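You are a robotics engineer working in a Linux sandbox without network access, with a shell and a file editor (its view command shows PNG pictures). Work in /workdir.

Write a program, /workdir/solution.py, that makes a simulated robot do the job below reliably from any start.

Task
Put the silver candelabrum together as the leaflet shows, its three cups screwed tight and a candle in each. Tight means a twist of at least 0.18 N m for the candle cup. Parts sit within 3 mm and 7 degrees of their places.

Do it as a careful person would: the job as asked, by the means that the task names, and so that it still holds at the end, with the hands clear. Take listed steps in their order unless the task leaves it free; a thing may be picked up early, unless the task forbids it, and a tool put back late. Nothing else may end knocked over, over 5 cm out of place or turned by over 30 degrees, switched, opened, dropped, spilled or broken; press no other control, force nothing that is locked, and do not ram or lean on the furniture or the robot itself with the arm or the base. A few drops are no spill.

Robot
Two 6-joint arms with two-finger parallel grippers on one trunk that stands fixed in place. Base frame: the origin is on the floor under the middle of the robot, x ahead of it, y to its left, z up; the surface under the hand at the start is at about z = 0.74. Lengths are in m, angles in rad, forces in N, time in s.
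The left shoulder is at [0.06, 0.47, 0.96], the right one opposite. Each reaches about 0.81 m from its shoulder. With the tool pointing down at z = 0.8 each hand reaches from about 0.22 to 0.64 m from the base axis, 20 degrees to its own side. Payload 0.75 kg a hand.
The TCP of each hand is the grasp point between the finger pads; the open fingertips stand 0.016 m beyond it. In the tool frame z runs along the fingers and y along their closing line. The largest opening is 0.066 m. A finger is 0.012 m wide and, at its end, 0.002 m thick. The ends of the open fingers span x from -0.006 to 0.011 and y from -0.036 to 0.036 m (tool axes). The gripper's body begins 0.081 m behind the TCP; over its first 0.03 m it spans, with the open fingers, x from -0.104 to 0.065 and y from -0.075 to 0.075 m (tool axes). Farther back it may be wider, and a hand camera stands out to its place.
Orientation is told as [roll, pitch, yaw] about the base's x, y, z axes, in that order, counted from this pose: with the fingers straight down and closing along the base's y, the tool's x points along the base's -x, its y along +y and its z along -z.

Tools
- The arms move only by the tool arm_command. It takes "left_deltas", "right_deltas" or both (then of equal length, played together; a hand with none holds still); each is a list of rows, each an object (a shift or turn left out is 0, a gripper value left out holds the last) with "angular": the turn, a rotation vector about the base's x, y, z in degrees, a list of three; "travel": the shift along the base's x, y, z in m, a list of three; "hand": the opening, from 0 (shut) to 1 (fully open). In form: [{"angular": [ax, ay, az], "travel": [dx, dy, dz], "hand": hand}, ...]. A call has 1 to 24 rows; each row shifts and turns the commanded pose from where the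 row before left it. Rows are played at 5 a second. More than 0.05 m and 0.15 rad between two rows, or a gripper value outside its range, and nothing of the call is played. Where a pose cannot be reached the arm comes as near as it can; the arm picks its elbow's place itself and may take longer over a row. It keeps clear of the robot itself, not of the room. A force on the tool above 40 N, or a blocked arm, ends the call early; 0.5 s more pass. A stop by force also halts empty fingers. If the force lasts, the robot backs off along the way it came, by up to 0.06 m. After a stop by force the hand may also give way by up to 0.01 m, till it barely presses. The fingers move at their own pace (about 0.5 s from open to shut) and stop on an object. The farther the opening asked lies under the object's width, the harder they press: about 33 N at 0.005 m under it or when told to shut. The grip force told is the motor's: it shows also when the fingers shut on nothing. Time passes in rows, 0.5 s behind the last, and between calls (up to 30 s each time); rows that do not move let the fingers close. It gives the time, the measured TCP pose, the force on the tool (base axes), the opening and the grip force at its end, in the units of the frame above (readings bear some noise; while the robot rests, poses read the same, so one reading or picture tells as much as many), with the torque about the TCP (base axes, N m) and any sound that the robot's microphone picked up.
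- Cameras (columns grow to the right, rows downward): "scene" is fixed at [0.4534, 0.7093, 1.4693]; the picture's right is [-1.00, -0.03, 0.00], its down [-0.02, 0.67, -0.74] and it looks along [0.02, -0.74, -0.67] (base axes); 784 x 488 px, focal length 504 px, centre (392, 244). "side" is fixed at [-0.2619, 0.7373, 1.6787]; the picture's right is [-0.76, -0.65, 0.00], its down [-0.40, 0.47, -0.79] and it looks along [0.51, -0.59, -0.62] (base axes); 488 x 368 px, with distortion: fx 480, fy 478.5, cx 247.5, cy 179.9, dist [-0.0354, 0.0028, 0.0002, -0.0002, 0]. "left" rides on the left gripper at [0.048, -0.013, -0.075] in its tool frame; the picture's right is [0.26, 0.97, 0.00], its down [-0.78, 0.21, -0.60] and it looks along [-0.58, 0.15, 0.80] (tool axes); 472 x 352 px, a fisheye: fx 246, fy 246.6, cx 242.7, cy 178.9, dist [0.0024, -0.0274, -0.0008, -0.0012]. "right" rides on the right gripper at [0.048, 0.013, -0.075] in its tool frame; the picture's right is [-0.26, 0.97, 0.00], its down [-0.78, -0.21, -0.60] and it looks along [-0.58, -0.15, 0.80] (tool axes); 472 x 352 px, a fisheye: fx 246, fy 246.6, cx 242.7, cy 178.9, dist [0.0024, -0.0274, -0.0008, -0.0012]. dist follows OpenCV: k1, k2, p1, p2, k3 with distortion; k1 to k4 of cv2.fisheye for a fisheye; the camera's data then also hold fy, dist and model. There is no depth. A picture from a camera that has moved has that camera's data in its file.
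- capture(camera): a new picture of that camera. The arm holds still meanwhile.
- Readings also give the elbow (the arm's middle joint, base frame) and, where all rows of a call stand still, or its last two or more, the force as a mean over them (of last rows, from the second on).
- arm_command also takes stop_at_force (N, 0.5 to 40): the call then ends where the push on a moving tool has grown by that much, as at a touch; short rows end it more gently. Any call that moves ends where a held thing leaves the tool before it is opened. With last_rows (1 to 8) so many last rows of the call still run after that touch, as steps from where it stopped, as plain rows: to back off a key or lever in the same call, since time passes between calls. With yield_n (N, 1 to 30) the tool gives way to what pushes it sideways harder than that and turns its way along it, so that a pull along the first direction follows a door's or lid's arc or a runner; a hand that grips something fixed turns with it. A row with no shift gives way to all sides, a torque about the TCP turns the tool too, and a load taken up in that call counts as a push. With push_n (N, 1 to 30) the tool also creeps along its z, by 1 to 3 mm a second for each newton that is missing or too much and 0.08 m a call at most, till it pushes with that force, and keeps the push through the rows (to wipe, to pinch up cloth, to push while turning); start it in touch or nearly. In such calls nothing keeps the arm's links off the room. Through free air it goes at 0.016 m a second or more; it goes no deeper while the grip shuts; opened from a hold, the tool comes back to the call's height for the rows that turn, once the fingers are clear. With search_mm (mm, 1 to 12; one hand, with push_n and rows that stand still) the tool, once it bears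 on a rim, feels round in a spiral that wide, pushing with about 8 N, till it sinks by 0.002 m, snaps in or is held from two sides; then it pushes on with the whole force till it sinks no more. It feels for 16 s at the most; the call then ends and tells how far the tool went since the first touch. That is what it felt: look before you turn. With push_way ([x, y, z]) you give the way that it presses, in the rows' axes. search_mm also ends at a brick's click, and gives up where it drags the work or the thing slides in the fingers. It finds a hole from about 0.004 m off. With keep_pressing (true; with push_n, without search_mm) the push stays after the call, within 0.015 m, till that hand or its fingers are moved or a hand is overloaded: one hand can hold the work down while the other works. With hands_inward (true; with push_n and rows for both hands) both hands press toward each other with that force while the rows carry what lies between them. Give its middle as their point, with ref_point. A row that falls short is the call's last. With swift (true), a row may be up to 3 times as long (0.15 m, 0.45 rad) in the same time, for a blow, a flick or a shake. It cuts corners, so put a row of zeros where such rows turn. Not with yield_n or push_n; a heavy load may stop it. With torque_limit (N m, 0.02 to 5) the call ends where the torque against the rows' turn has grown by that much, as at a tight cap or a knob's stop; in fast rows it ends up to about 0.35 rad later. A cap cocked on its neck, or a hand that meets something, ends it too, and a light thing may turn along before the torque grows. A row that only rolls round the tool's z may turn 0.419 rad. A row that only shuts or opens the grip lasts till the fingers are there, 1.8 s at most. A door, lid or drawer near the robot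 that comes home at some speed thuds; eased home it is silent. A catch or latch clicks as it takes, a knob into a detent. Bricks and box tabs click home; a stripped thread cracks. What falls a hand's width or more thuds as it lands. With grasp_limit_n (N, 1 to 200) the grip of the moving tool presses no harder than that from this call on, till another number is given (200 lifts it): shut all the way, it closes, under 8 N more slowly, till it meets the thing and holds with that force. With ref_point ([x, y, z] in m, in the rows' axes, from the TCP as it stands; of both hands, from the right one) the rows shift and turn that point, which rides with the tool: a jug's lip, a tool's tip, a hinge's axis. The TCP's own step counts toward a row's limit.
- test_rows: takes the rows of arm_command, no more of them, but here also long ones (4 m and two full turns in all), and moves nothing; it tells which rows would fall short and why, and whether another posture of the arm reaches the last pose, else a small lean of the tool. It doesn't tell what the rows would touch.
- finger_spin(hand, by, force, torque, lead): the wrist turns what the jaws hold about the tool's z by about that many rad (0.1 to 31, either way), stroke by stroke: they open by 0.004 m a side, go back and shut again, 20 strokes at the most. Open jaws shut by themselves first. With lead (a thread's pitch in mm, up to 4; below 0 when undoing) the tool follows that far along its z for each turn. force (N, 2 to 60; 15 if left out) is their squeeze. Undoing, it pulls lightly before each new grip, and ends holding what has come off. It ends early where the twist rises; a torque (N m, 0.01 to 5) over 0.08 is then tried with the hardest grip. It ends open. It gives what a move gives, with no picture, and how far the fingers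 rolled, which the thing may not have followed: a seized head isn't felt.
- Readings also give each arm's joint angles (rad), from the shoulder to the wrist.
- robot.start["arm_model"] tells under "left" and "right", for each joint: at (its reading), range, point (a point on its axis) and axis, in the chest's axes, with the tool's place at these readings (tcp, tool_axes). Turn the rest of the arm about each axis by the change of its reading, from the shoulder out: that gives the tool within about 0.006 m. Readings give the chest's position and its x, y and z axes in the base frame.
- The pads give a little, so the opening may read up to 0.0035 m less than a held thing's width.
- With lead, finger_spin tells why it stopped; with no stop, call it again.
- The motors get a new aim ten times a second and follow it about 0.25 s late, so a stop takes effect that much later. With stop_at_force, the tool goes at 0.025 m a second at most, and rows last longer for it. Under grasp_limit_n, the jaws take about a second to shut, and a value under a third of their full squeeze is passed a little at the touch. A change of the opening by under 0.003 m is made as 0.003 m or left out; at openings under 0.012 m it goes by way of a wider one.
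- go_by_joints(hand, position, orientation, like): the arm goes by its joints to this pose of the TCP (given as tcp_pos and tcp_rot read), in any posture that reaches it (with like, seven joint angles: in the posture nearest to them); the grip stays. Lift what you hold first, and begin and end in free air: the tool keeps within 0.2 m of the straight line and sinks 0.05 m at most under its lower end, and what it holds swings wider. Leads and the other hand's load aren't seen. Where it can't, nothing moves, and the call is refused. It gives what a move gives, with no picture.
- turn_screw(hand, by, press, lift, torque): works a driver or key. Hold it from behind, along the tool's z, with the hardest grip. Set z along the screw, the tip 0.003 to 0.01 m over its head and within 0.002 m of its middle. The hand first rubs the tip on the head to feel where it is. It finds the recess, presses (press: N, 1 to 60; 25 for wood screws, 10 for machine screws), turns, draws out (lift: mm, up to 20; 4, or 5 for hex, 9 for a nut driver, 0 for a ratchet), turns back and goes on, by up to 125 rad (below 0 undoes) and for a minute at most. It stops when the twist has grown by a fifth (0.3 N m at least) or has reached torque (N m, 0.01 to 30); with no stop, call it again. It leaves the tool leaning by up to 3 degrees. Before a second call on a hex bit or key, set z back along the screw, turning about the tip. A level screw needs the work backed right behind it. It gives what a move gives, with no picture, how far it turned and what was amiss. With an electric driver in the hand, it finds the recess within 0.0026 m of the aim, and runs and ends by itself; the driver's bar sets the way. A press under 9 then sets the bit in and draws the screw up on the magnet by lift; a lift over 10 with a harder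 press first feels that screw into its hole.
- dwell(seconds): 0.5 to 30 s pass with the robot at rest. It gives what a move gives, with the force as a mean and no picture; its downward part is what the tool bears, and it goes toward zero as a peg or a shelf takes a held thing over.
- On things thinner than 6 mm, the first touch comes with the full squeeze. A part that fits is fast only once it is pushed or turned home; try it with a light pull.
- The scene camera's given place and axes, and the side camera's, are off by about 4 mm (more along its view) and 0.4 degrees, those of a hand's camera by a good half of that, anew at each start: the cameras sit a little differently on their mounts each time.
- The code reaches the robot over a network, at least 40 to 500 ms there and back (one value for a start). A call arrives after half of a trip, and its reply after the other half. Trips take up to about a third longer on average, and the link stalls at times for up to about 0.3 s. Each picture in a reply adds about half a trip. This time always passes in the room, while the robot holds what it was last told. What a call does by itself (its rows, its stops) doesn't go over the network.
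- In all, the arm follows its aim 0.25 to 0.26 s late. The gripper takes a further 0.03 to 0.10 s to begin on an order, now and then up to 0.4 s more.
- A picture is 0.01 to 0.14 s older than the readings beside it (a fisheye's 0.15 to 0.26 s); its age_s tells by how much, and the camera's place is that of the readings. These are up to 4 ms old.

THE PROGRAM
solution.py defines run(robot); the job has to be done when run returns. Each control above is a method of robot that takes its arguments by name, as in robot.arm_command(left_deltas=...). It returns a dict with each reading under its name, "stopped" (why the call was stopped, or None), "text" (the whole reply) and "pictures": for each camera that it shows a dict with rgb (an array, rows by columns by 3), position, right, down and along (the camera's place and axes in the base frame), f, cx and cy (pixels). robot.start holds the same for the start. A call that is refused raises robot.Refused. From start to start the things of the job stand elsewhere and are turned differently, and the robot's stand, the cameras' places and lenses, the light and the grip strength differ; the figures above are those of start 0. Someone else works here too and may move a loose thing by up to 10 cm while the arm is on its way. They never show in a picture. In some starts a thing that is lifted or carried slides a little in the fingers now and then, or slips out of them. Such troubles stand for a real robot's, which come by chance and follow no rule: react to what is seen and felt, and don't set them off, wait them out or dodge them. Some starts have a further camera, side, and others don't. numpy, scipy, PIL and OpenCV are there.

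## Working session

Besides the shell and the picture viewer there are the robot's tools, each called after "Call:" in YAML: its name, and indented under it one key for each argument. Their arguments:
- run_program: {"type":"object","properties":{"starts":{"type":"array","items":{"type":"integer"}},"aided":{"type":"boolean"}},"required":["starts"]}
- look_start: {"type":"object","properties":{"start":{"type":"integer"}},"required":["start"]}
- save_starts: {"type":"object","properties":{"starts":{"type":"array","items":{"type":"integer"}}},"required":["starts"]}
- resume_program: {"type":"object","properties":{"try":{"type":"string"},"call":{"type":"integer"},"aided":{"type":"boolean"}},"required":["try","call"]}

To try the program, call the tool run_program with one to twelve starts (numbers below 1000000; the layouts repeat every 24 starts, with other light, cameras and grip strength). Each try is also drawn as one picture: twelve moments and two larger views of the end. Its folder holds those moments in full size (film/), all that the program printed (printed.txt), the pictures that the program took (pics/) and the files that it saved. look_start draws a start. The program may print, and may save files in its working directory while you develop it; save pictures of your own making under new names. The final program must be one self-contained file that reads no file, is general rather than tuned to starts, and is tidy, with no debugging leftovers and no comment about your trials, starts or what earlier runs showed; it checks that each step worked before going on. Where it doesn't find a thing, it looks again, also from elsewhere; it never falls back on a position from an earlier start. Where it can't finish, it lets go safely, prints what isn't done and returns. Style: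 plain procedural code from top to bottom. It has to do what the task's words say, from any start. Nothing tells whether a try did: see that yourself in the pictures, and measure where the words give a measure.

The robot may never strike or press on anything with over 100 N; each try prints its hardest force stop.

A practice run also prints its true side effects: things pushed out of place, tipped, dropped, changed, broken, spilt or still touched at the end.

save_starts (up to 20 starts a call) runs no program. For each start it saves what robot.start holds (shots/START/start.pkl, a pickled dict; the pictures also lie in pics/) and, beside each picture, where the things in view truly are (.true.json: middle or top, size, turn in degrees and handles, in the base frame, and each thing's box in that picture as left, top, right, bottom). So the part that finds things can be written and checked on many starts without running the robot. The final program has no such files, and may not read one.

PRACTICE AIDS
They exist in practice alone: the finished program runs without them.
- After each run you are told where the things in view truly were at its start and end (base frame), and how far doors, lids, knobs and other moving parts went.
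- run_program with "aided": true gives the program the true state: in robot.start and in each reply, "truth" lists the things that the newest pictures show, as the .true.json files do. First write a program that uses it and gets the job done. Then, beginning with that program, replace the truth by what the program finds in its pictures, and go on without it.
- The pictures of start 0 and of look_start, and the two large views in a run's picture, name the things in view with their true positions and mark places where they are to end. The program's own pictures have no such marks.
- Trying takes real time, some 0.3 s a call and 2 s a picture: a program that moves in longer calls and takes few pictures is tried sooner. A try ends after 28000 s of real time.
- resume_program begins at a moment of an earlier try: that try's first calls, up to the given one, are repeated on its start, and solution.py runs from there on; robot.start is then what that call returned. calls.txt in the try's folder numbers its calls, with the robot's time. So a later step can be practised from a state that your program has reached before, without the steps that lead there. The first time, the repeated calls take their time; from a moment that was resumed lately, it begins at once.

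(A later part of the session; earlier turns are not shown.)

```bash
cd /workdir && cat dev/src/d_see.py dev/src/e_shape.py dev/src/f_survey.py
```

```text
# ---------------------------------------------------------------- pictures

FINGER_TIP = np.array([[x, y, z] for z, xs, ys in ((0.016, (-0.003, 0.008), (0.0005, 0.002)),
                                                   (-0.034, (-0.018, 0.021), (0.001, 0.018)),
                                                   (-0.060, (-0.024, 0.028), (0.0015, 0.018)))
                       for x in xs for y in ys])
KNUCKLE = np.array([[x, y, z] for z, xs, ys in ((-0.033, (-0.018, 0.019), (0.002, 0.026)),
                                                (-0.044, (-0.020, 0.027), (0.002, 0.028)),
                                                (-0.072, (-0.024, 0.028), (0.002, 0.032)))
                    for x in xs for y in ys])


def project(view, points):
    x, y, z = np.moveaxis((points - view["origin"]) @ view["axes"], -1, 0)
    fx, fy, cx, cy, k1, k2, k3, k4 = view["lens"]
    radius = np.hypot(x, y) + 1e-12
    angle = np.minimum(np.arctan2(radius, z), 1.5)
    square = angle * angle
    scale = angle * (1 + square * (k1 + square * (k2 + square * (k3 + square * k4)))) / radius
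    return np.stack([fx * scale * x + cx, fy * scale * y + cy], -1)


def sample(image, pixels):
    flat = pixels.reshape(-1, 2).astype(np.float32)
    padded = np.concatenate([flat, np.zeros((512 - len(flat) % 512, 2), np.float32)]).reshape(-1, 512, 2)
    values = cv2.remap(image, padded, None, cv2.INTER_LINEAR)
    return values.reshape(-1, *image.shape[2:])[:len(flat)].reshape(*pixels.shape[:-1], *image.shape[2:])


def within_lens(view):
    mask = np.zeros(view["rgb"].shape[:2], np.uint8)
    cv2.circle(mask, (int(view["lens"][2]), int(view["lens"][3])), 244, 1, -1)
    mask[:4] = mask[-4:] = mask[:, :4] = mask[:, -4:] = 0
    return mask.astype(np.float32)


def clear_of_fingers(view, width):
    """The pixels that show neither the fingers nor the lens's dark corners."""
    mask = np.ones(view["rgb"].shape[:2], np.uint8)
    p, axes = true_pose(view["arm"], view["q"])
    for side in (1, -1):
        for corners in (FINGER_TIP, KNUCKLE):
            corners = (corners + [0, width / 2, 0]) * [1, side, 1]
            between = (corners[:, None, None] + np.linspace(0, 1, 5)[:, None] * (corners - corners[:, None])[:, :, None])
            pixels = project(view, p + between.reshape(-1, 3) @ axes.T)
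            cv2.fillConvexPoly(mask, cv2.convexHull(np.round(pixels).astype(np.int32)), 0)
    return cv2.erode(mask, np.ones((5, 5), np.uint8)) * within_lens(view)


def make_view(arm, picture):
    view = {"arm": arm, "q": read_joints(arm), "rgb": picture["rgb"].astype(np.float32),
            "lens": (picture["f"], picture["fy"], picture["cx"], picture["cy"], *picture["dist"][:4])}
    view["origin"], view["axes"] = true_camera(arm, view["q"])
    view["clear"] = clear_of_fingers(view, opening(arm))
    return view


def take_view(arm):
    return logged(make_view(arm, state["robot"].capture(camera=arm)["pictures"][arm]))  # dev
    return make_view(arm, state["robot"].capture(camera=arm)["pictures"][arm])

# ---------------------------------------------------------------- the parts' shapes

# Half sections in mm as (radius, height): up the outside, then down the inside.
SECTION = {
    "foot": [(62.3, 0), (62.3, 3), (57, 7), (43, 14), (20.3, 23), (20.3, 26), (3, 26), (3, 163.5), (0, 163.5), (0, 0)],
    "collar": [(17.6, 0), (18.2, 3.5), (12, 7), (12, 9), (18.2, 12.5), (17.6, 16), (3.4, 16), (3.4, 0)],
    "stem": [(11, 0), (16, 5), (18.8, 12), (19.2, 19), (17.5, 27), (14, 37), (11, 44), (12, 45), (12, 48),
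             (3.4, 48), (3.4, 0)],
    "knop": [(10.2, 0), (14.5, 4), (16.2, 9), (14.5, 14), (10.2, 18), (3.4, 18), (3.4, 0)],
    "riser": [(11.7, 0), (12.2, 2), (8.8, 5), (8.8, 21), (12.2, 24), (11.7, 26), (3.4, 26), (3.4, 0)],
    "pan": [(22, 0), (26, 3), (26.5, 10), (24.3, 10), (23, 3), (3.4, 2), (3.4, 0)],
    "cup": [(11.5, 0), (11.5, 2), (8, 6), (14, 11), (16.8, 19), (17.3, 36), (13.7, 36), (13.2, 15), (3, 13), (3, 0)],
    "nozzle": [(12.3, 0), (12.3, 16), (19.6, 16), (20, 19), (19.6, 22), (11.7, 22), (10.8, 20.5), (10.8, 0)],
    "candle": [(9.3, 0), (10.1, 16), (10.1, 42), (10.1, 67), (4, 78), (0, 78), (0, 0)],
    "hub": [(12.5, -9), (12.5, 9), (3.4, 9), (3.4, -9)],
    "rod": [(3, 0), (3, 29.2), (2.2, 30), (0, 30), (0, 0)],
    "seat": [(4, 0), (12, 12), (12, 13), (3, 13), (3, 24.5), (0, 24.5), (0, 0)],
}
# The corners of each section that show as sharp rings.
RINGS = {"foot": (1, 5), "collar": (0, 5, 6, 7), "stem": (0, 8, 9, 10), "knop": (0, 4, 5, 6), "riser": (0, 5, 6, 7),
         "pan": (0, 2, 3, 5), "cup": (0, 5, 6), "nozzle": (0, 4, 5), "candle": (0,), "hub": (0, 1), "rod": (2,), "seat": (2,)}
SLENDER = ("rod", "seat", "candle")
TUBE = np.array([(13, 2), (18, 2.9), (25, 3.5), (33, 2.3), (40, -0.8), (48, -6.2), (55.6, -12.8), (62.5, -18), (70, -21.6),
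                 (78, -22.9), (86.3, -21.2), (93.3, -16.3), (98.2, -9), (100, -1)]) / 1000
TUBE_RADIUS = 0.0045
SPAN = 0.1


def section(kind):
    return np.array(SECTION[kind], float) / 1000


def height(kind):
    return section(kind)[:, 1].max()


def radius(kind):
    return section(kind)[:, 0].max()


@functools.cache
def solid(kind):
    """The section drawn at four pixels to the mm, a little thinned."""
    image = np.zeros((800, 280), np.uint8)
    cv2.fillPoly(image, [np.round(section(kind) * 4000 + [0, 60]).astype(np.int32)], 1)
    return cv2.erode(image, np.ones((5, 5), np.uint8)).astype(np.float32)


def unhidden(kind, points, eye):
    reach = np.linspace(0.0015, 2.2 * radius(kind) + 0.5 * height(kind), 40)
    rays = points[:, None] + reach[:, None] * unit(eye - points)[:, None]
    pixels = np.stack([np.hypot(rays[..., 0], rays[..., 1]), rays[..., 2] + 0.015], -1) * 4000
    return sample(solid(kind), pixels).max(1) < 0.5


def round_edges(kind, eye, flanks):
    """Points, tangents and outward directions of the edges that a turned part shows to an eye, in its own axes."""
    corners = section(kind)
    found = []
    for index in RINGS[kind]:
        r, z = corners[index]
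        if not flanks and z < corners[RINGS[kind], 1].max() - 0.009 and kind != "foot":
            continue
        angles = np.linspace(0, 2 * np.pi, int(np.clip(r * 2400, 12, 64)), endpoint=False)
        out = np.stack([np.cos(angles), np.sin(angles), 0 * angles], 1)
        outer = kind == "foot" or index <= np.argmax(corners[:, 1])
        found.append((r * out + z * UP, np.cross(UP, out), out if outer else -out))
    last = np.argmax(corners[:, 1]) if flanks else 0
    for (r0, z0), (r1, z1) in zip(corners[:last], corners[1:last + 1]):
        length = np.hypot(r1 - r0, z1 - z0)
        count = int(length / 0.0025) + 1
        along = (np.arange(count) + 0.5) / count
        r, z = r0 + along * (r1 - r0), z0 + along * (z1 - z0)
        cosine = (r + (r1 - r0) / (z1 - z0 + 1e-9) * (eye[2] - z)) / (np.hypot(eye[0], eye[1]) + 1e-9)
        seen = np.abs(cosine) < 0.95
        for side in (1, -1):
            angles = np.arctan2(eye[1], eye[0]) + side * np.arccos(cosine[seen])
            out = np.stack([np.cos(angles), np.sin(angles), 0 * angles], 1)
            found.append((r[seen, None] * out + z[seen, None] * UP, ((r1 - r0) * out + (z1 - z0) * UP) / length, out))
    points, tangents, outward = (np.concatenate(column) for column in zip(*found))
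    seen = unhidden(kind, points, eye)
    return points[seen], tangents[seen], outward[seen]


def branch_edges(eye, flanks):
    found = [round_edges("hub", eye, True)]
    for side in (1, -1):
        end = np.array([side * SPAN, 0, 0])
        points, tangents, outward = round_edges("seat", eye - end, flanks)
        found.append((points + end, tangents, outward))
        line = np.insert(TUBE, 1, 0, axis=1) * [side, 1, 1]
        middle, along = (line[2:] + line[1:-1]) / 2, unit(line[2:] - line[1:-1])
        across = unit(np.cross(along, eye - middle))
        found += [(middle + TUBE_RADIUS * out, along, out) for out in (across, -across)]
    return tuple(np.concatenate(column) for column in zip(*found))


def find_edges(view, points, tangents, outward, window):
    """Search across each predicted edge. Gives the pixels found, the normals and how marked each edge is."""
    pixels = project(view, points)
    along = unit(project(view, points + 1e-4 * tangents) - pixels)
    normals = np.stack([along[:, 1], -along[:, 0]], 1)
    normals *= np.where(((project(view, points + 1e-4 * outward) - pixels) * normals).sum(1) < 0, -1, 1)[:, None]
    steps = np.arange(-window - 1.75, window + 1.76, 0.25)
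    lines = pixels[:, None] + steps[:, None] * normals[:, None]
    colours = (sample(view["rgb"], lines + 0.6 * along[:, None]) + sample(view["rgb"], lines - 0.6 * along[:, None])) / 2
    fall = colours[:, :-6] - colours[:, 6:]
    strength = np.linalg.norm(fall, axis=2) / (np.linalg.norm(colours, axis=2).mean(1, keepdims=True) + 40)
    strength *= np.where(fall[..., 0] > 0.5 * fall[..., 1], 1.0, 0.4)
    steps = steps[3:-3]
    peaks = (strength >= np.roll(strength, 1, 1)) & (strength >= np.roll(strength, -1, 1)) & (np.abs(steps) <= window)
    merit = peaks * np.sqrt(strength) * np.exp(-0.5 * (steps / window) ** 2)
    best = merit.argmax(1)
    top = strength[np.arange(len(best)), best] * (merit.max(1) > 0)
    weights = np.maximum(strength - 0.7 * top[:, None], 0) * (np.abs(steps - steps[best, None]) < 1.1)
    offsets = (weights * steps).sum(1) / (weights.sum(1) + 1e-9)
    return pixels + offsets[:, None] * normals, normals, top ** 2 / (top ** 2 + 0.08 ** 2)


def outline(view, kind, p, axes, flanks):
    eye = (view["origin"] - p) @ axes
    return branch_edges(eye, flanks) if kind == "branch" else round_edges(kind, eye, flanks or kind in SLENDER)


def visible_edges(view, kind, p, axes, flanks):
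    points, tangents, outward = outline(view, kind, p, axes, flanks)
    clear = sample(view["clear"], project(view, p + points @ axes.T)) > 0.99
    return points[clear], tangents[clear], outward[clear]


def contrasts(view):
    """Per pixel, how the colour changes with direction, relative to the brightness: the terms xx, xy and yy."""
    if "contrasts" not in view:
        level = np.linalg.norm(cv2.GaussianBlur(view["rgb"], (0, 0), 2.5), axis=2, keepdims=True) + 40
        y, x = (slope / level for slope in np.gradient(cv2.GaussianBlur(view["rgb"], (0, 0), 0.8), axis=(0, 1)))
        view["contrasts"] = np.dstack([(x * x).sum(2), (x * y).sum(2), (y * y).sum(2)]).astype(np.float32)
    return view["contrasts"]


def edge_scores(views, kind, pose, shifts, flanks=False):
    """For each shift of a pose, the share of the part's outline that lies along edges in the views."""
    marks, count = 0.0, 0.0
    for view in views:
        points, tangents, _ = outline(view, kind, *pose, flanks)
        placed = pose[0] + shifts[:, None] + points @ pose[1].T
        pixels = project(view, placed)
        x, y = np.moveaxis(unit(project(view, placed + 1e-4 * tangents @ pose[1].T) - pixels), -1, 0)
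        xx, xy, yy = np.moveaxis(sample(contrasts(view), pixels), -1, 0)
        marked, clear = np.maximum((xx - yy) * (y * y - x * x) - 4 * xy * x * y, 0), sample(view["clear"], pixels)
        marks, count = marks + (clear * marked / (marked + 0.025 ** 2)).sum(1), count + clear.sum(1)
    return marks / (count + 0.3 * np.max(count) + 5)


def fit(views, kind, pose, freedom, slack=0.004, flanks=False):
    """Move a part's outline onto the edges in the views.

    freedom: rows of (shift, turn about the part's origin) in the base's axes, each one standard deviation long.
    slack: how far off the pose may be. Returns the pose, the share of the outline confirmed and its count of points.
    """
    x = np.zeros(len(freedom) + 1)

    def posed(values):
        step = values[:-1] @ freedom
        return pose[0] + step[:3], turn(step[3:]) @ pose[1]

    share, count = 0.0, 0
    for narrowing in (1.0, 0.6, 0.3, 0.0, 0.0):
        poses = [posed(x)] + [posed(x + 0.01 * step) for step in np.eye(len(x))[:-1]]
        p, axes = poses[0]
        rows = []
        for view in views:
            points, tangents, outward = visible_edges(view, kind, p, axes, flanks)
            if len(points) < 6:
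                continue
            window = float(np.clip(narrowing * slack * view["lens"][0] / np.linalg.norm(view["origin"] - p), 1.5, 16))
            found, normals, marked = find_edges(view, p + points @ axes.T, tangents @ axes.T, outward @ axes.T, window)
            misses = np.array([((project(view, a + points @ b.T) - found) * normals).sum(1) for a, b in poses])
            slopes = np.c_[(misses[1:] - misses[0]).T / 0.01, np.full(len(points), 0.25)]
            rows.append((misses[0] + 0.25 * x[-1], slopes, marked, np.full(len(points), window)))
        if not rows:
            return pose, 0.0, 0
        misses, slopes, marked, windows = (np.concatenate(column) for column in zip(*rows))
        step = np.zeros(len(x))
        for spread in (0.8, 0.5, 0.3, 0.3):
            weights = marked / (1 + ((misses + slopes @ step) / (spread * windows)) ** 2) ** 2
            step = -np.linalg.solve(slopes.T * weights @ slopes + np.eye(len(x)), slopes.T * weights @ misses + x)
        x += step
        share, count = float(np.mean(marked * np.exp(-((misses + slopes @ step) / 0.8) ** 2))), len(misses)
    return posed(x), share, count


def loose(shift, spin=(0, 0, 0), axes=np.eye(3), about=np.zeros(3)):
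    """Freedom to shift along and turn about some axes, the turns through a point measured from the part's origin."""
    rows = [np.r_[size * axis, 0, 0, 0] for size, axis in zip(shift, axes.T) if size]
    rows += [size * np.r_[np.cross(about, axis), axis] for size, axis in zip(spin, axes.T) if size]
    return np.array(rows)


def shifts_within(reach, axes=np.eye(3), step=0.001):
    """A grid of shifts up to a reach along each of some axes."""
    lines = [np.arange(-round(r / step), round(r / step) + 1) * step for r in reach]
    return np.stack(np.meshgrid(*lines), -1).reshape(-1, 3) @ axes.T


def locate(views, kind, pose, shifts, freedom, flanks=False):
    """Fit a part from the most promising shifts of a pose. Returns the best pose and the share of it confirmed."""
    scores = edge_scores(views, kind, pose, shifts, flanks) - 2 * np.linalg.norm(shifts, axis=1).clip(0, 0.015)
    fits = []
    for _ in range(3):
        best = scores.argmax()
        found, share, count = fit(views, kind, (pose[0] + shifts[best], pose[1]), freedom, 0.0015, flanks)
        fits.append((scores[best] + share, found, share * min(count / 20, 1)))
        scores[np.linalg.norm(shifts - shifts[best], axis=1) < 0.0025] = -1
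    _, found, share = max(fits, key=lambda option: option[0])
    keep(views, kind, pose, found, share, count)  # dev
    return found, share

# ---------------------------------------------------------------- survey and calibration

# Poses of the left hand, mirrored for the right: x, y, z, then azimuth, lean and roll in degrees.
SURVEY = [(0.36, 0.22, 1.04, -80, 40, -120), (0.28, 0.48, 1.00, -20, 40, -120), (0.58, 0.44, 0.97, -50, 40, -120),
          (0.58, 0.24, 1.04, -80, 30, -120), (0.52, 0.20, 1.00, -50, 30, -120), (0.50, 0.04, 0.97, -90, 30, -120),
          (0.48, 0.14, 0.97, 70, 0, 0), (0.36, 0.04, 0.97, 40, 40, 120), (0.50, 0.20, 1.04, 60, 40, 120),
          (0.52, 0.16, 0.97, -80, 0, 0), (0.26, 0.02, 0.97, -20, 0, 0), (0.58, 0.44, 1.00, -60, 0, 0),
          (0.58, 0.50, 1.04, -100, 0, 0), (0.36, 0.52, 0.97, -110, 0, 0), (0.28, 0.52, 1.04, -90, 0, 0),
          (0.24, 0.34, 1.04, -30, 10, 0)]
SIDE = {"left": 1, "right": -1}


def parking(arm):
    return joints_for(arm, SHOULDER[arm] + [0.2, 0.06 * SIDE[arm], 0.1], DOWN)


def survey_joints(arm, pose):
    x, y, z, azimuth, lean, spin = pose
    side = SIDE[arm]
    return joints_for(arm, np.array([x, side * y, z]), attitude(*np.radians([side * azimuth, lean, side * spin])), 0.2)


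def survey(arm, offset):
    """Pictures of the table from all survey poses, each changed by an offset."""
    views = []
    for pose in SURVEY:
        q = survey_joints(arm, pose + offset)
        if q is not None:
            follow(arm, joint_line(arm, read_joints(arm), q), rest=2)
            views.append(take_view(arm))
    follow(arm, joint_line(arm, read_joints(arm), parking(arm)))
    return views


def plane(centre, half, step, z):
    """A level grid of points: rows run along x, columns along y."""
    xs, ys = (c + np.arange(-round(h / step), round(h / step) + 1) * step for c, h in zip(centre, half))
    return np.stack(np.meshgrid(xs, ys, [z], indexing="ij"), -1)[:, :, 0].astype(np.float32)


def learn_mat(arm, views):
    """The mat's colour in this arm's camera."""
    ground = plane((0.45, 0.0), (0.15, 0.5), 0.01, TABLE).reshape(-1, 3)
    colours = []
    for view in views:
        pixels = project(view, ground[np.linalg.norm(ground - view["origin"], axis=1) < 0.45])
        colours.append(sample(view["rgb"], pixels)[sample(view["clear"], pixels) > 0.99])
    colours = np.log(np.concatenate(colours) + 4)
    state["mat"][arm] = np.median(colours - colours[:, 1:2], axis=0) + np.median(colours[:, 1])


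def tints(view):
    """Per pixel, compared with the mat: how much redder, brighter and bluer it is."""
    if "tints" not in view:
        logs = np.log(cv2.GaussianBlur(view["rgb"], (0, 0), 0.7) + 4) - state["mat"][view["arm"]].astype(np.float32)
        view["tints"] = logs - logs[..., 1:2] * np.float32([1, 0, 1])
    return view["tints"]


def bare_mat(view):
    red, bright, blue = np.moveaxis(tints(view), -1, 0)
    return (red < 0.11) & (np.abs(blue) < 0.14) & (bright > -0.8) & (bright < 0.6)


def grain(view, ground):
    """The mat's mottle as seen from straight above, and where it shows."""
    pixels = project(view, ground)
    mask = cv2.erode(cv2.medianBlur(bare_mat(view).astype(np.uint8), 5), np.ones((7, 7), np.uint8)) * view["clear"]
    drop = view["origin"][2] - TABLE
    shown = (sample(mask, pixels) > 0.99) & (np.linalg.norm(ground - view["origin"], axis=2) < 1.6 * drop)
    shown = shown.astype(np.float32)
    level = sample(np.log(view["rgb"].sum(2) + 10), pixels) * shown
    fine, coarse = (cv2.GaussianBlur(level, (0, 0), s) / (cv2.GaussianBlur(shown, (0, 0), s) + 1e-4) for s in (0.9, 3.5))
    shown = cv2.erode(shown, np.ones((5, 5), np.uint8))
    detail = (fine - coarse) * shown
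    return np.tanh(detail / (2.5 * np.median(np.abs(detail[shown > 0])) + 1e-6)) if shown.any() else shown, shown


def best_shift(patch, around):
    scores = cv2.matchTemplate(around, patch, cv2.TM_CCORR)
    _, top, _, (j, i) = cv2.minMaxLoc(scores)
    if not (0 < i < len(scores) - 1 and 0 < j < len(scores) - 1):
        return None, 0.0
    under = around[i:i + len(patch), j:j + len(patch)]
    likeness = top / (np.sqrt((patch ** 2).sum() * (under ** 2).sum()) + 1e-9)
    lines = scores[i - 1:i + 2, j], scores[i, j - 1:j + 2]
    fine = np.array([0.5 * (a - c) / (a - 2 * b + c - 1e-9) for a, b, c in lines])
    return np.array([i, j]) + fine - len(scores) // 2, likeness


def mat_matches(views, half, search, step=0.0015):
    """Rays of two views that meet the same bit of mat."""
    ground = plane((0.48, 0.0), (0.33, 0.7), step, TABLE)
    grains = [grain(view, ground) for view in views]
    half, search = round(half / step), round(search / step)
    wide = half + search
    matches = []
    for i, j in itertools.product(*(range(wide, size - wide, round(1.4 * half)) for size in ground.shape[:2])):
        inner, outer = (np.s_[i - n:i + n + 1, j - n:j + n + 1] for n in (half, wide))
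        seen = [k for k, (_, shown) in enumerate(grains) if shown[inner].mean() > 0.5]
        seen.sort(key=lambda k: np.linalg.norm(views[k]["origin"] - ground[i, j]))
        for a, b in itertools.combinations(seen[:6], 2):
            shift, likeness = best_shift(grains[a][0][inner], grains[b][0][outer])
            if likeness > 0.25:
                ends = zip((a, b), (ground[i, j], ground[i, j] + spot(shift * step, 0)))
                matches.append(((a, b), [(p - views[k]["origin"]) @ views[k]["axes"] for k, p in ends], likeness))
    return tuple(np.array(column) for column in zip(*matches))


def calibrate(views):
    """Find each arm's errors from the mat's mottle, which every view has to show in the same place."""
    spread = np.tile(np.r_[[0.012] * 3, [0.04] * 3, 0.007, 0.007, [0.006] * 3, [0.004] * 3, [0.002] * 3], 2)

    def cameras(x):
        errors = dict(zip(ARMS, (x * spread).reshape(2, -1)))
        return [np.array(c) for c in zip(*(true_camera(v["arm"], v["q"], errors[v["arm"]]) for v in views))]

    def misses(x, pairs, rays):
        origins, axes = (c[pairs] for c in cameras(x))
        rays = np.einsum("npij,npj->npi", axes, rays)
        hits = origins[..., :2] + rays[..., :2] * (TABLE - origins[..., 2:]) / rays[..., 2:]
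        return hits[:, 0] - hits[:, 1]

    x = np.zeros(len(spread))
    for half, search, noise in ((0.04, 0.045, 0.003), (0.036, 0.02, 0.002), (0.03, 0.007, 0.0012), (0.03, 0.004, 0.001)):
        pairs, rays, likeness = mat_matches(views, half, search)
        for tolerance in np.geomspace(search, noise, 6):
            now = misses(x, pairs, rays)
            slopes = np.array([misses(x + 1e-3 * e, pairs, rays) - now for e in np.eye(len(x))]).reshape(len(x), -1) / 1e-3
            weights = np.repeat(likeness ** 2 / (noise * (1 + (now ** 2).sum(1) / tolerance ** 2)) ** 2, 2)
            x -= np.linalg.solve(slopes * weights @ slopes.T + np.eye(len(x)), slopes * weights @ now.ravel() + x)
        state["error"] = dict(zip(ARMS, (x * spread).reshape(2, -1)))
        for view, origin, axes in zip(views, *cameras(x)):
            view["origin"], view["axes"] = origin, axes
        note("calibrate", len(pairs), mm(np.percentile(np.linalg.norm(now, axis=1), [25, 50, 75])), np.median(likeness).round(2))  # dev
    return float(np.median(np.linalg.norm(now, axis=1)))
```

```bash
cd /workdir && cat dev/src/g_find.py dev/src/h_room.py
```

```text
# ---------------------------------------------------------------- finding things

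CORNER = np.array([0.12, -0.72, TABLE])
EXTENT = np.array([0.74, 1.44])
CELL = 0.002
LEVELS = np.arange(0.002, 0.052, 0.003)
# The tilts of its axis, in degrees, at which each part can come to rest.
RESTS = {"foot": (0,), "collar": (0, 90), "stem": (0, 100, 180), "knop": (0, 90), "branch": (90, 35, 70, 110, 145),
         "riser": (0, 90), "pan": (0, 180), "cup": (0, 86, 180), "nozzle": (0, 68, 180), "candle": (0, 90)}
GILT = ("knop", "nozzle")


def not_mat(view):
    return ~bare_mat(view)


def wax(view):
    return tints(view)[..., 0] > 0.6


def fuse(views, shows, step, levels, reach):
    """For each cell of a grid over the table, the share of the views that show a certain colour there."""
    shape = (*np.round(EXTENT / step).astype(int), len(levels))
    votes, weights = np.zeros(shape, np.float32), np.zeros(shape, np.float32)
    for view in views:
        low, high = (np.clip(np.round((view["origin"] - CORNER + d)[:2] / step).astype(int), 0, shape[:2]) for d in (-reach, reach))
        xs, ys = (CORNER[k] + step * np.arange(low[k], high[k]) for k in (0, 1))
        cells = np.stack(np.meshgrid(xs, ys, TABLE + levels, indexing="ij"), -1).astype(np.float32)
        single = dict(view, origin=view["origin"].astype(np.float32), axes=view["axes"].astype(np.float32))
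        marks = sample(np.dstack([shows(view) * view["clear"], view["clear"]]), project(single, cells))
        rays = single["origin"] - cells
        weight = np.maximum(rays[..., 2], 0) / (rays ** 2).sum(-1) ** 1.5
        votes[low[0]:high[0], low[1]:high[1]] += weight * marks[..., 0]
        weights[low[0]:high[0], low[1]:high[1]] += weight * marks[..., 1]
    return votes / (weights + 1e-6), weights > 0


@functools.cache
def surface(kind):
    """Points all over a part, in its own axes."""
    if kind == "branch":
        line = np.insert(TUBE, 1, 0, axis=1)
        line = np.concatenate([np.linspace(a, b, 6) for a, b in zip(line, line[1:])])
        ball = TUBE_RADIUS * unit(np.array([c for c in itertools.product((-1, 0, 1), repeat=3) if any(c)]))
        half = np.concatenate([(line[:, None] + ball).reshape(-1, 3), surface("seat") + [SPAN, 0, 0]])
        return np.concatenate([surface("hub"), half, half * [-1, 1, 1]])
    corners = section(kind)
    rings = np.concatenate([np.linspace(a, b, int(np.linalg.norm(b - a) / 0.001) + 2) for a, b in zip(corners, corners[1:])])
    angles = [np.linspace(0, 2 * np.pi, int(r * 5000) + 4) for r, _ in rings]
    return np.concatenate([np.stack([r * np.cos(a), r * np.sin(a), z + 0 * a], 1) for (r, z), a in zip(rings, angles)])


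def resting(kind, xy, heading, tilt):
    """The pose of a part that rests on the table with its axis tilted toward a heading."""
    axes = rot_z(heading) @ rot_y(tilt) @ (rot_z(np.pi / 2) if kind == "branch" else np.eye(3))
    return spot(xy, TABLE - (surface(kind) @ axes[2]).min()), axes


def stencil(kind, heading, tilt):
    """Cells of the fused grid that lie on a resting part's upper side, and cells just beside it."""
    p, axes = resting(kind, (0, 0), heading, tilt)
    points = p + surface(kind) @ axes.T
    if tilt == 0 and kind in ("stem", "candle"):
        points = points[points[:, 2] > TABLE + 0.044]
    half = int(np.abs(points[:, :2]).max() / CELL) + 6
    heights = np.full((2 * half + 1,) * 2, -1.0)
    np.maximum.at(heights, tuple(np.round(points[:, :2] / CELL).astype(int).T + half), points[:, 2] - TABLE)
    outside, nearest = ndimage.distance_transform_edt(heights < 0, return_indices=True)
    levels = np.abs(ndimage.grey_dilation(heights, 3)[tuple(nearest)][..., None] - 0.001 - LEVELS).argmin(2)
    groups = []
    for mask in (ndimage.binary_erosion(ndimage.binary_fill_holes(heights >= 0)), (outside > 1.1) & (outside < 3.1)):
        cells = np.c_[np.argwhere(mask) - half, levels[mask]]
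        groups.append(cells[np.random.default_rng(0).permutation(len(cells))[:90]])
    return groups


def proposals(filled, kind, tilt, count):
    """The poses at which a resting part's stencil matches the fused grid best."""
    border = 70
    padded = np.pad(filled, ((border, border), (border, border), (0, 0)))
    cells = np.argwhere(ndimage.maximum_filter(filled.max(2) > 0.75, 3 if tilt % 180 == 0 else 9))
    cells = cells[(np.abs(CORNER[:2] + CELL * cells - [0.5, 0]) < [0.31, 0.66]).all(1)]
    cells = cells if tilt % 180 == 0 else cells[(cells % 2 == 0).all(1)]
    strides = np.array(padded.strides) // padded.itemsize
    bases = (cells + border) @ strides[:2]
    headings = np.radians([0] if tilt % 180 == 0 else np.arange(0, 360, 4 if kind == "branch" else 15))
    scores = []
    for heading in headings:
        on, off = (padded.ravel()[bases[:, None] + group @ strides].mean(1) for group in stencil(kind, heading, np.radians(tilt)))
        scores.append(on - off)
    best, heading = np.max(scores, 0), headings[np.argmax(scores, 0)]
    found = []
    while len(found) < count and best.max() > 0.2:
        k = best.argmax()
        found.append((best[k], resting(kind, CORNER[:2] + CELL * cells[k], heading[k], np.radians(tilt))))
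        best[np.linalg.norm(cells - cells[k], axis=1) * CELL < 0.014] = 0
    return found


def best_views(views, p, count=4):
    """The nearest views that show a point clear of the fingers."""
    seeing = [v for v in views if sample(v["clear"], project(v, p + 0.012 * np.r_[np.eye(3), -np.eye(3)])).min() > 0.99]
    return sorted(seeing, key=lambda v: np.linalg.norm(v["origin"] - p))[:count]


def colour_fits(views, part):
    points = part["p"] + surface(part["kind"])[::37] @ part["axes"].T
    points = points[points[:, 2] > np.median(points[:, 2])]
    red, _, blue = np.median(np.concatenate([sample(tints(v), project(v, points)) for v in views]), axis=0)
    if part["kind"] == "candle":
        return red > 0.5
    return red < 0.5 and (blue < -0.02 if part["kind"] in GILT else blue > -0.06)


def upright(part):
    return part["axes"][2, 2] > 0.98 and part["kind"] != "branch"


def middle(part):
    kind = part["kind"]
    return part["p"] + part["axes"][:, 2] * (0 if kind == "branch" else 0.015 if kind == "foot" else height(kind) / 2)


def resting_freedom(part):
    """How a part on the table is free to differ from its pose, and whether its flanks are needed to tell."""
    if part["kind"] == "branch":
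        return loose([0.003, 0.003, 0.002], [0.1, 0.03, 0.03], part["axes"]), True
    if abs(part["axes"][2, 2]) > 0.98:
        return loose([0.003, 0.003, 0.0005]), part["kind"] == "stem" or not upright(part)
    across = unit(np.cross(UP, part["axes"][:, 2]))
    return loose([0.003, 0.003, 0.0007], [0, 0.06, 0.15], np.c_[np.cross(across, UP), across, UP], middle(part) - part["p"]), True


def refit(views, part, slack):
    """Fit a part that rests on the table. Returns it with the share of its outline that the views confirm."""
    freedom, flanks = resting_freedom(part)
    (p, axes), share, count = fit(views, part["kind"], (part["p"], part["axes"]), freedom, slack, flanks)
    return dict(part, p=p, axes=axes, share=share if count > 15 else 0.0)


def overlap(a, b):
    """Whether two finds are so close that they have to be the same thing."""
    return gap(middle(a), middle(b)) < 0.6 * sum(radius("hub" if p["kind"] == "branch" else p["kind"]) for p in (a, b))


def find_parts(views, wanted):
    """The best matches on the table for so many parts of each kind; unusual rests are tried only for missing ones."""
    grids = {shows: fuse(views, shows, CELL, LEVELS, 0.33)[0] for shows in (not_mat, wax)}
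    finds, chosen = [], []
    for stage in range(5):
        for kind, count in wanted.items():
            sure = sum(p["kind"] == kind and p["share"] > 0.48 for p in chosen)
            for tilt in RESTS[kind][stage:stage + 1] if sure < count else ():
                tries = 4 if kind in ("foot", "branch") else 12 + 2 * count
                for match, (p, axes) in proposals(grids[wax if kind == "candle" else not_mat], kind, tilt, tries):
                    part = {"kind": kind, "p": p, "axes": axes}
                    near = best_views(views, middle(part), 6 if kind == "branch" else 4)
                    if len(near) > 1:
                        part = refit(near, refit(near, part, 0.005), 0.003)
                        part["merit"] = part["share"] + 0.5 * match - 0.3 * (not colour_fits(near, part))
                        finds.append(part)
        chosen = []
        for part in sorted(finds, key=lambda p: -p["merit"]):
            room = sum(p["kind"] == part["kind"] for p in chosen) < wanted[part["kind"]]
            if room and part["share"] > 0.33 and part["merit"] > 0.62 and not any(overlap(part, p) for p in chosen):
                chosen.append(part)
    return chosen

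# ---------------------------------------------------------------- room to move

VOXEL = 0.006
HEIGHTS = np.arange(50) * VOXEL
LEAFLET_SLOPE = 2.0
RACK_HEIGHT = 0.024
NO_POSTS = np.zeros((0, 5))


def box(xs, ys, zs, step=0.016):
    """Points on the faces of a box."""
    grid = np.stack(np.meshgrid(*(np.linspace(a, b, int((b - a) / step) + 2) for a, b in (xs, ys, zs))), -1).reshape(-1, 3)
    return grid[((grid == grid.min(0)) | (grid == grid.max(0))).any(1)]


BODY = np.concatenate([box((0.03, 0.063), (-0.033, 0.033), (-0.1, -0.063)), box((-0.03, 0.03), (-0.074, 0.074), (-0.11, -0.08)),
                       box((-0.104, -0.03), (-0.028, 0.028), (-0.14, -0.082)),
                       box((-0.036, 0.036), (-0.036, 0.036), (-0.24, -0.11), 0.025)])
FINGER = np.concatenate([np.linspace(FINGER_TIP[:4], FINGER_TIP[4:8], 8).reshape(-1, 3),
                         np.linspace(KNUCKLE[:4], KNUCKLE[8:], 4).reshape(-1, 3)])


def posts(part):
    """Upright cylinders that enclose a part, as rows of x, y, radius, bottom and top."""
    kind, p, axes = part["kind"], part["p"], part["axes"]
    if kind == "foot":
        return np.array([[*p[:2], r, p[2], p[2] + h] for r, h in ((0.0623, 0.008), (0.045, 0.026), (0.003, height(kind)))])
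    if kind == "branch":
        half = [(x, 0, z, 0.005) for x, z in TUBE] + [(SPAN, 0, 0.006, 0.011), (SPAN, 0, 0.021, 0.004)]
        balls = np.r_[half, half * np.array([-1, 1, 1, 1]), [(0, 0, 0, 0.0115)]]
    elif abs(axes[2, 2]) > 0.98:
        return np.array([[*p[:2], radius(kind), *sorted([p[2], p[2] + axes[2, 2] * height(kind)])]])
    else:
        balls = np.array([(0, 0, z, radius(kind)) for z in np.linspace(0.2, 0.8, 4) * height(kind)])
    centres, r = p + balls[:, :3] @ axes.T, balls[:, 3]
    return np.c_[centres[:, :2], r, centres[:, 2] - r, centres[:, 2] + r]


def all_posts(parts):
    return np.concatenate([NO_POSTS] + [posts(part) for part in parts])


def map_room(views, parts):
    """Distances to everything that is no part of the job, and on the mat to its edge and to what stands on it."""
    filled, seen = fuse(views, not_mat, VOXEL, HEIGHTS + 0.002, 0.45)
    cells = CORNER[:2] + VOXEL * np.stack(np.indices(filled.shape[:2]), -1)
    labels, _ = ndimage.label(ndimage.binary_opening((filled[..., 0] < 0.3) & seen[..., 0], iterations=2))
    mat = np.argwhere(labels == np.bincount(labels[labels > 0]).argmax())
    on_mat = cv2.fillConvexPoly(np.zeros(labels.shape, np.uint8), cv2.convexHull(mat[:, ::-1].astype(np.int32)), 1) > 0
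    standing = (filled > 0.8) & (np.cumsum(filled, 2) > 0.78 * np.arange(1, len(HEIGHTS) + 1))
    tops = np.where(standing, HEIGHTS, -1.0).max(2)
    for x, y, r, _, _ in all_posts(parts):
        tops[np.linalg.norm(cells - [x, y], axis=2) < r + 0.009] = -1
    tops = ndimage.grey_opening(tops, 2)
    labels, _ = ndimage.label(tops > 0.01)
    for label, (xs, ys) in enumerate(ndimage.find_objects(labels), 1):
        depth, length, thing = VOXEL * (xs.stop - xs.start), VOXEL * (ys.stop - ys.start), labels == label
        if CORNER[0] + VOXEL * xs.start > 0.58 and length > 0.25:
            tops[thing] = np.minimum(tops, 0.02 + LEAFLET_SLOPE * VOXEL * np.cumsum(thing, 0))[thing]
        elif 0.12 < length < 0.21 and depth < 0.075:
            tops[thing] = np.minimum(tops[thing], RACK_HEIGHT)
    tops[~on_mat & (cells[..., 0] < 0.4)] = 0.006
    tops[cells[..., 0] < 0.18] = 0.096
    solid_cells = HEIGHTS <= tops[..., None] + 1e-6
    state["room"] = (ndimage.distance_transform_edt(~solid_cells) - ndimage.distance_transform_edt(solid_cells)) * VOXEL - 0.003
    state["floor"] = ndimage.distance_transform_edt(on_mat & (tops < 0)) * VOXEL
    state["tops"] = tops  # dev


def floor_room(spots):
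    return ndimage.map_coordinates(state["floor"], (np.atleast_2d(spots)[:, :2] - CORNER[:2]).T / VOXEL, order=1)


def from_fixed(points):
    inside = ndimage.map_coordinates(state["room"], (points - CORNER).T / VOXEL, order=1, mode="nearest")
    return inside + np.maximum(points[:, 2] - TABLE - HEIGHTS[-1], 0)


def from_posts(points, obstacles, limit=0.04):
    """From each point to the nearest post, below zero inside it."""
    low, high = points.min(0) - limit, points.max(0) + limit
    reach = obstacles[:, 2:3]
    near = ((obstacles[:, :2] + reach > low[:2]) & (obstacles[:, :2] - reach < high[:2])).all(1) & (obstacles[:, 4] > low[2])
    x, y, r, bottom, top = obstacles[near].T[..., None]
    beside = np.hypot(points[:, 0] - x, points[:, 1] - y) - r
    above = np.maximum(points[:, 2] - top, bottom - points[:, 2])
    apart = np.hypot(np.maximum(beside, 0), np.maximum(above, 0)) + np.minimum(np.maximum(beside, above), 0)
    return apart.min(0, initial=limit)


def in_tool(held):
    """A sample of a held part's points."""
    points = surface(held["kind"])
    return held["p"] + points[::len(points) // (200 if held["kind"] == "branch" else 70)] @ held["axes"].T


def clearance(arm, postures, width, obstacles, held=None):
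    """The least room that an arm, and what it holds, has in these postures.

    The map overstates fixed things, so a finger inside its outskirts counts as cramped, not as blocked.
    """
    finger = FINGER + [0, width / 2, 0]
    points = np.concatenate([BODY, finger, finger * [1, -1, 1]] + ([in_tool(held)] if held else []))
    body = np.arange(len(points)) < len(BODY)
    least = 0.04
    for q in postures:
        p, axes = true_pose(arm, q)
        placed = p + points @ axes.T
        fixed, heights = from_fixed(placed), placed[:, 2] - TABLE
        fixed = np.where(body, np.minimum(fixed, heights - 0.005), np.minimum(np.maximum(fixed, 0.005 + fixed / 6), 10 * heights))
        forearm = np.linspace(*links(arm, q)[:2], 12)
        least = min(least, fixed.min(), (from_posts(placed, obstacles) - 0.005 * body).min(),
                    np.minimum(from_fixed(forearm), from_posts(forearm, obstacles, 0.08)).min() - 0.04)
    return float(least)


def raised(arm, q, rise):
    """Joint readings with the tool higher: straight up if the arm can, else by tipping it at the shoulder."""
    p, axes = true_pose(arm, q)
    higher = joints_for(arm, p + UP * rise, axes, 0.03)
    if higher is not None and np.abs(higher - q).max() < 0.9:
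        return higher
    return q - np.array([0, rise / max(gap(p, SHOULDER[arm]), 0.25), 0, 0, 0, 0])


def route(arm, start, goal, width, obstacles, held=None):
    """Corners of a joint path that rises as little as it must to keep clear of things; None if there is no such path."""
    @functools.cache
    def room(a, b):
        a, b = np.array(a), np.array(b)
        count = int(np.abs((b - a) * [30, 30, 20, 8, 12, 8]).max()) + 2
        return clearance(arm, np.linspace(a, b, count), width, obstacles, held)

    start, goal = tuple(start), tuple(goal)
    needed = [min(room(q, q) - 0.003, 0.012) for q in (start, goal)]
    rises = sorted(itertools.product((0, 0.03, 0.06, 0.1, 0.15, 0.2, 0.26), repeat=2), key=lambda r: r[0] + r[1] + max(r))
    for margin in (0.02, 0.008):
        for up, down in rises:
            a, b = (tuple(raised(arm, np.array(q), rise)) if rise else q for q, rise in ((start, up), (goal, down)))
            if room(start, a) >= needed[0] and room(b, goal) >= needed[1] and room(a, a) >= margin <= room(b, b) and room(a, b) >= margin:
                return [np.array(q) for q in dict.fromkeys((start, a, b, goal))]
    return None
```

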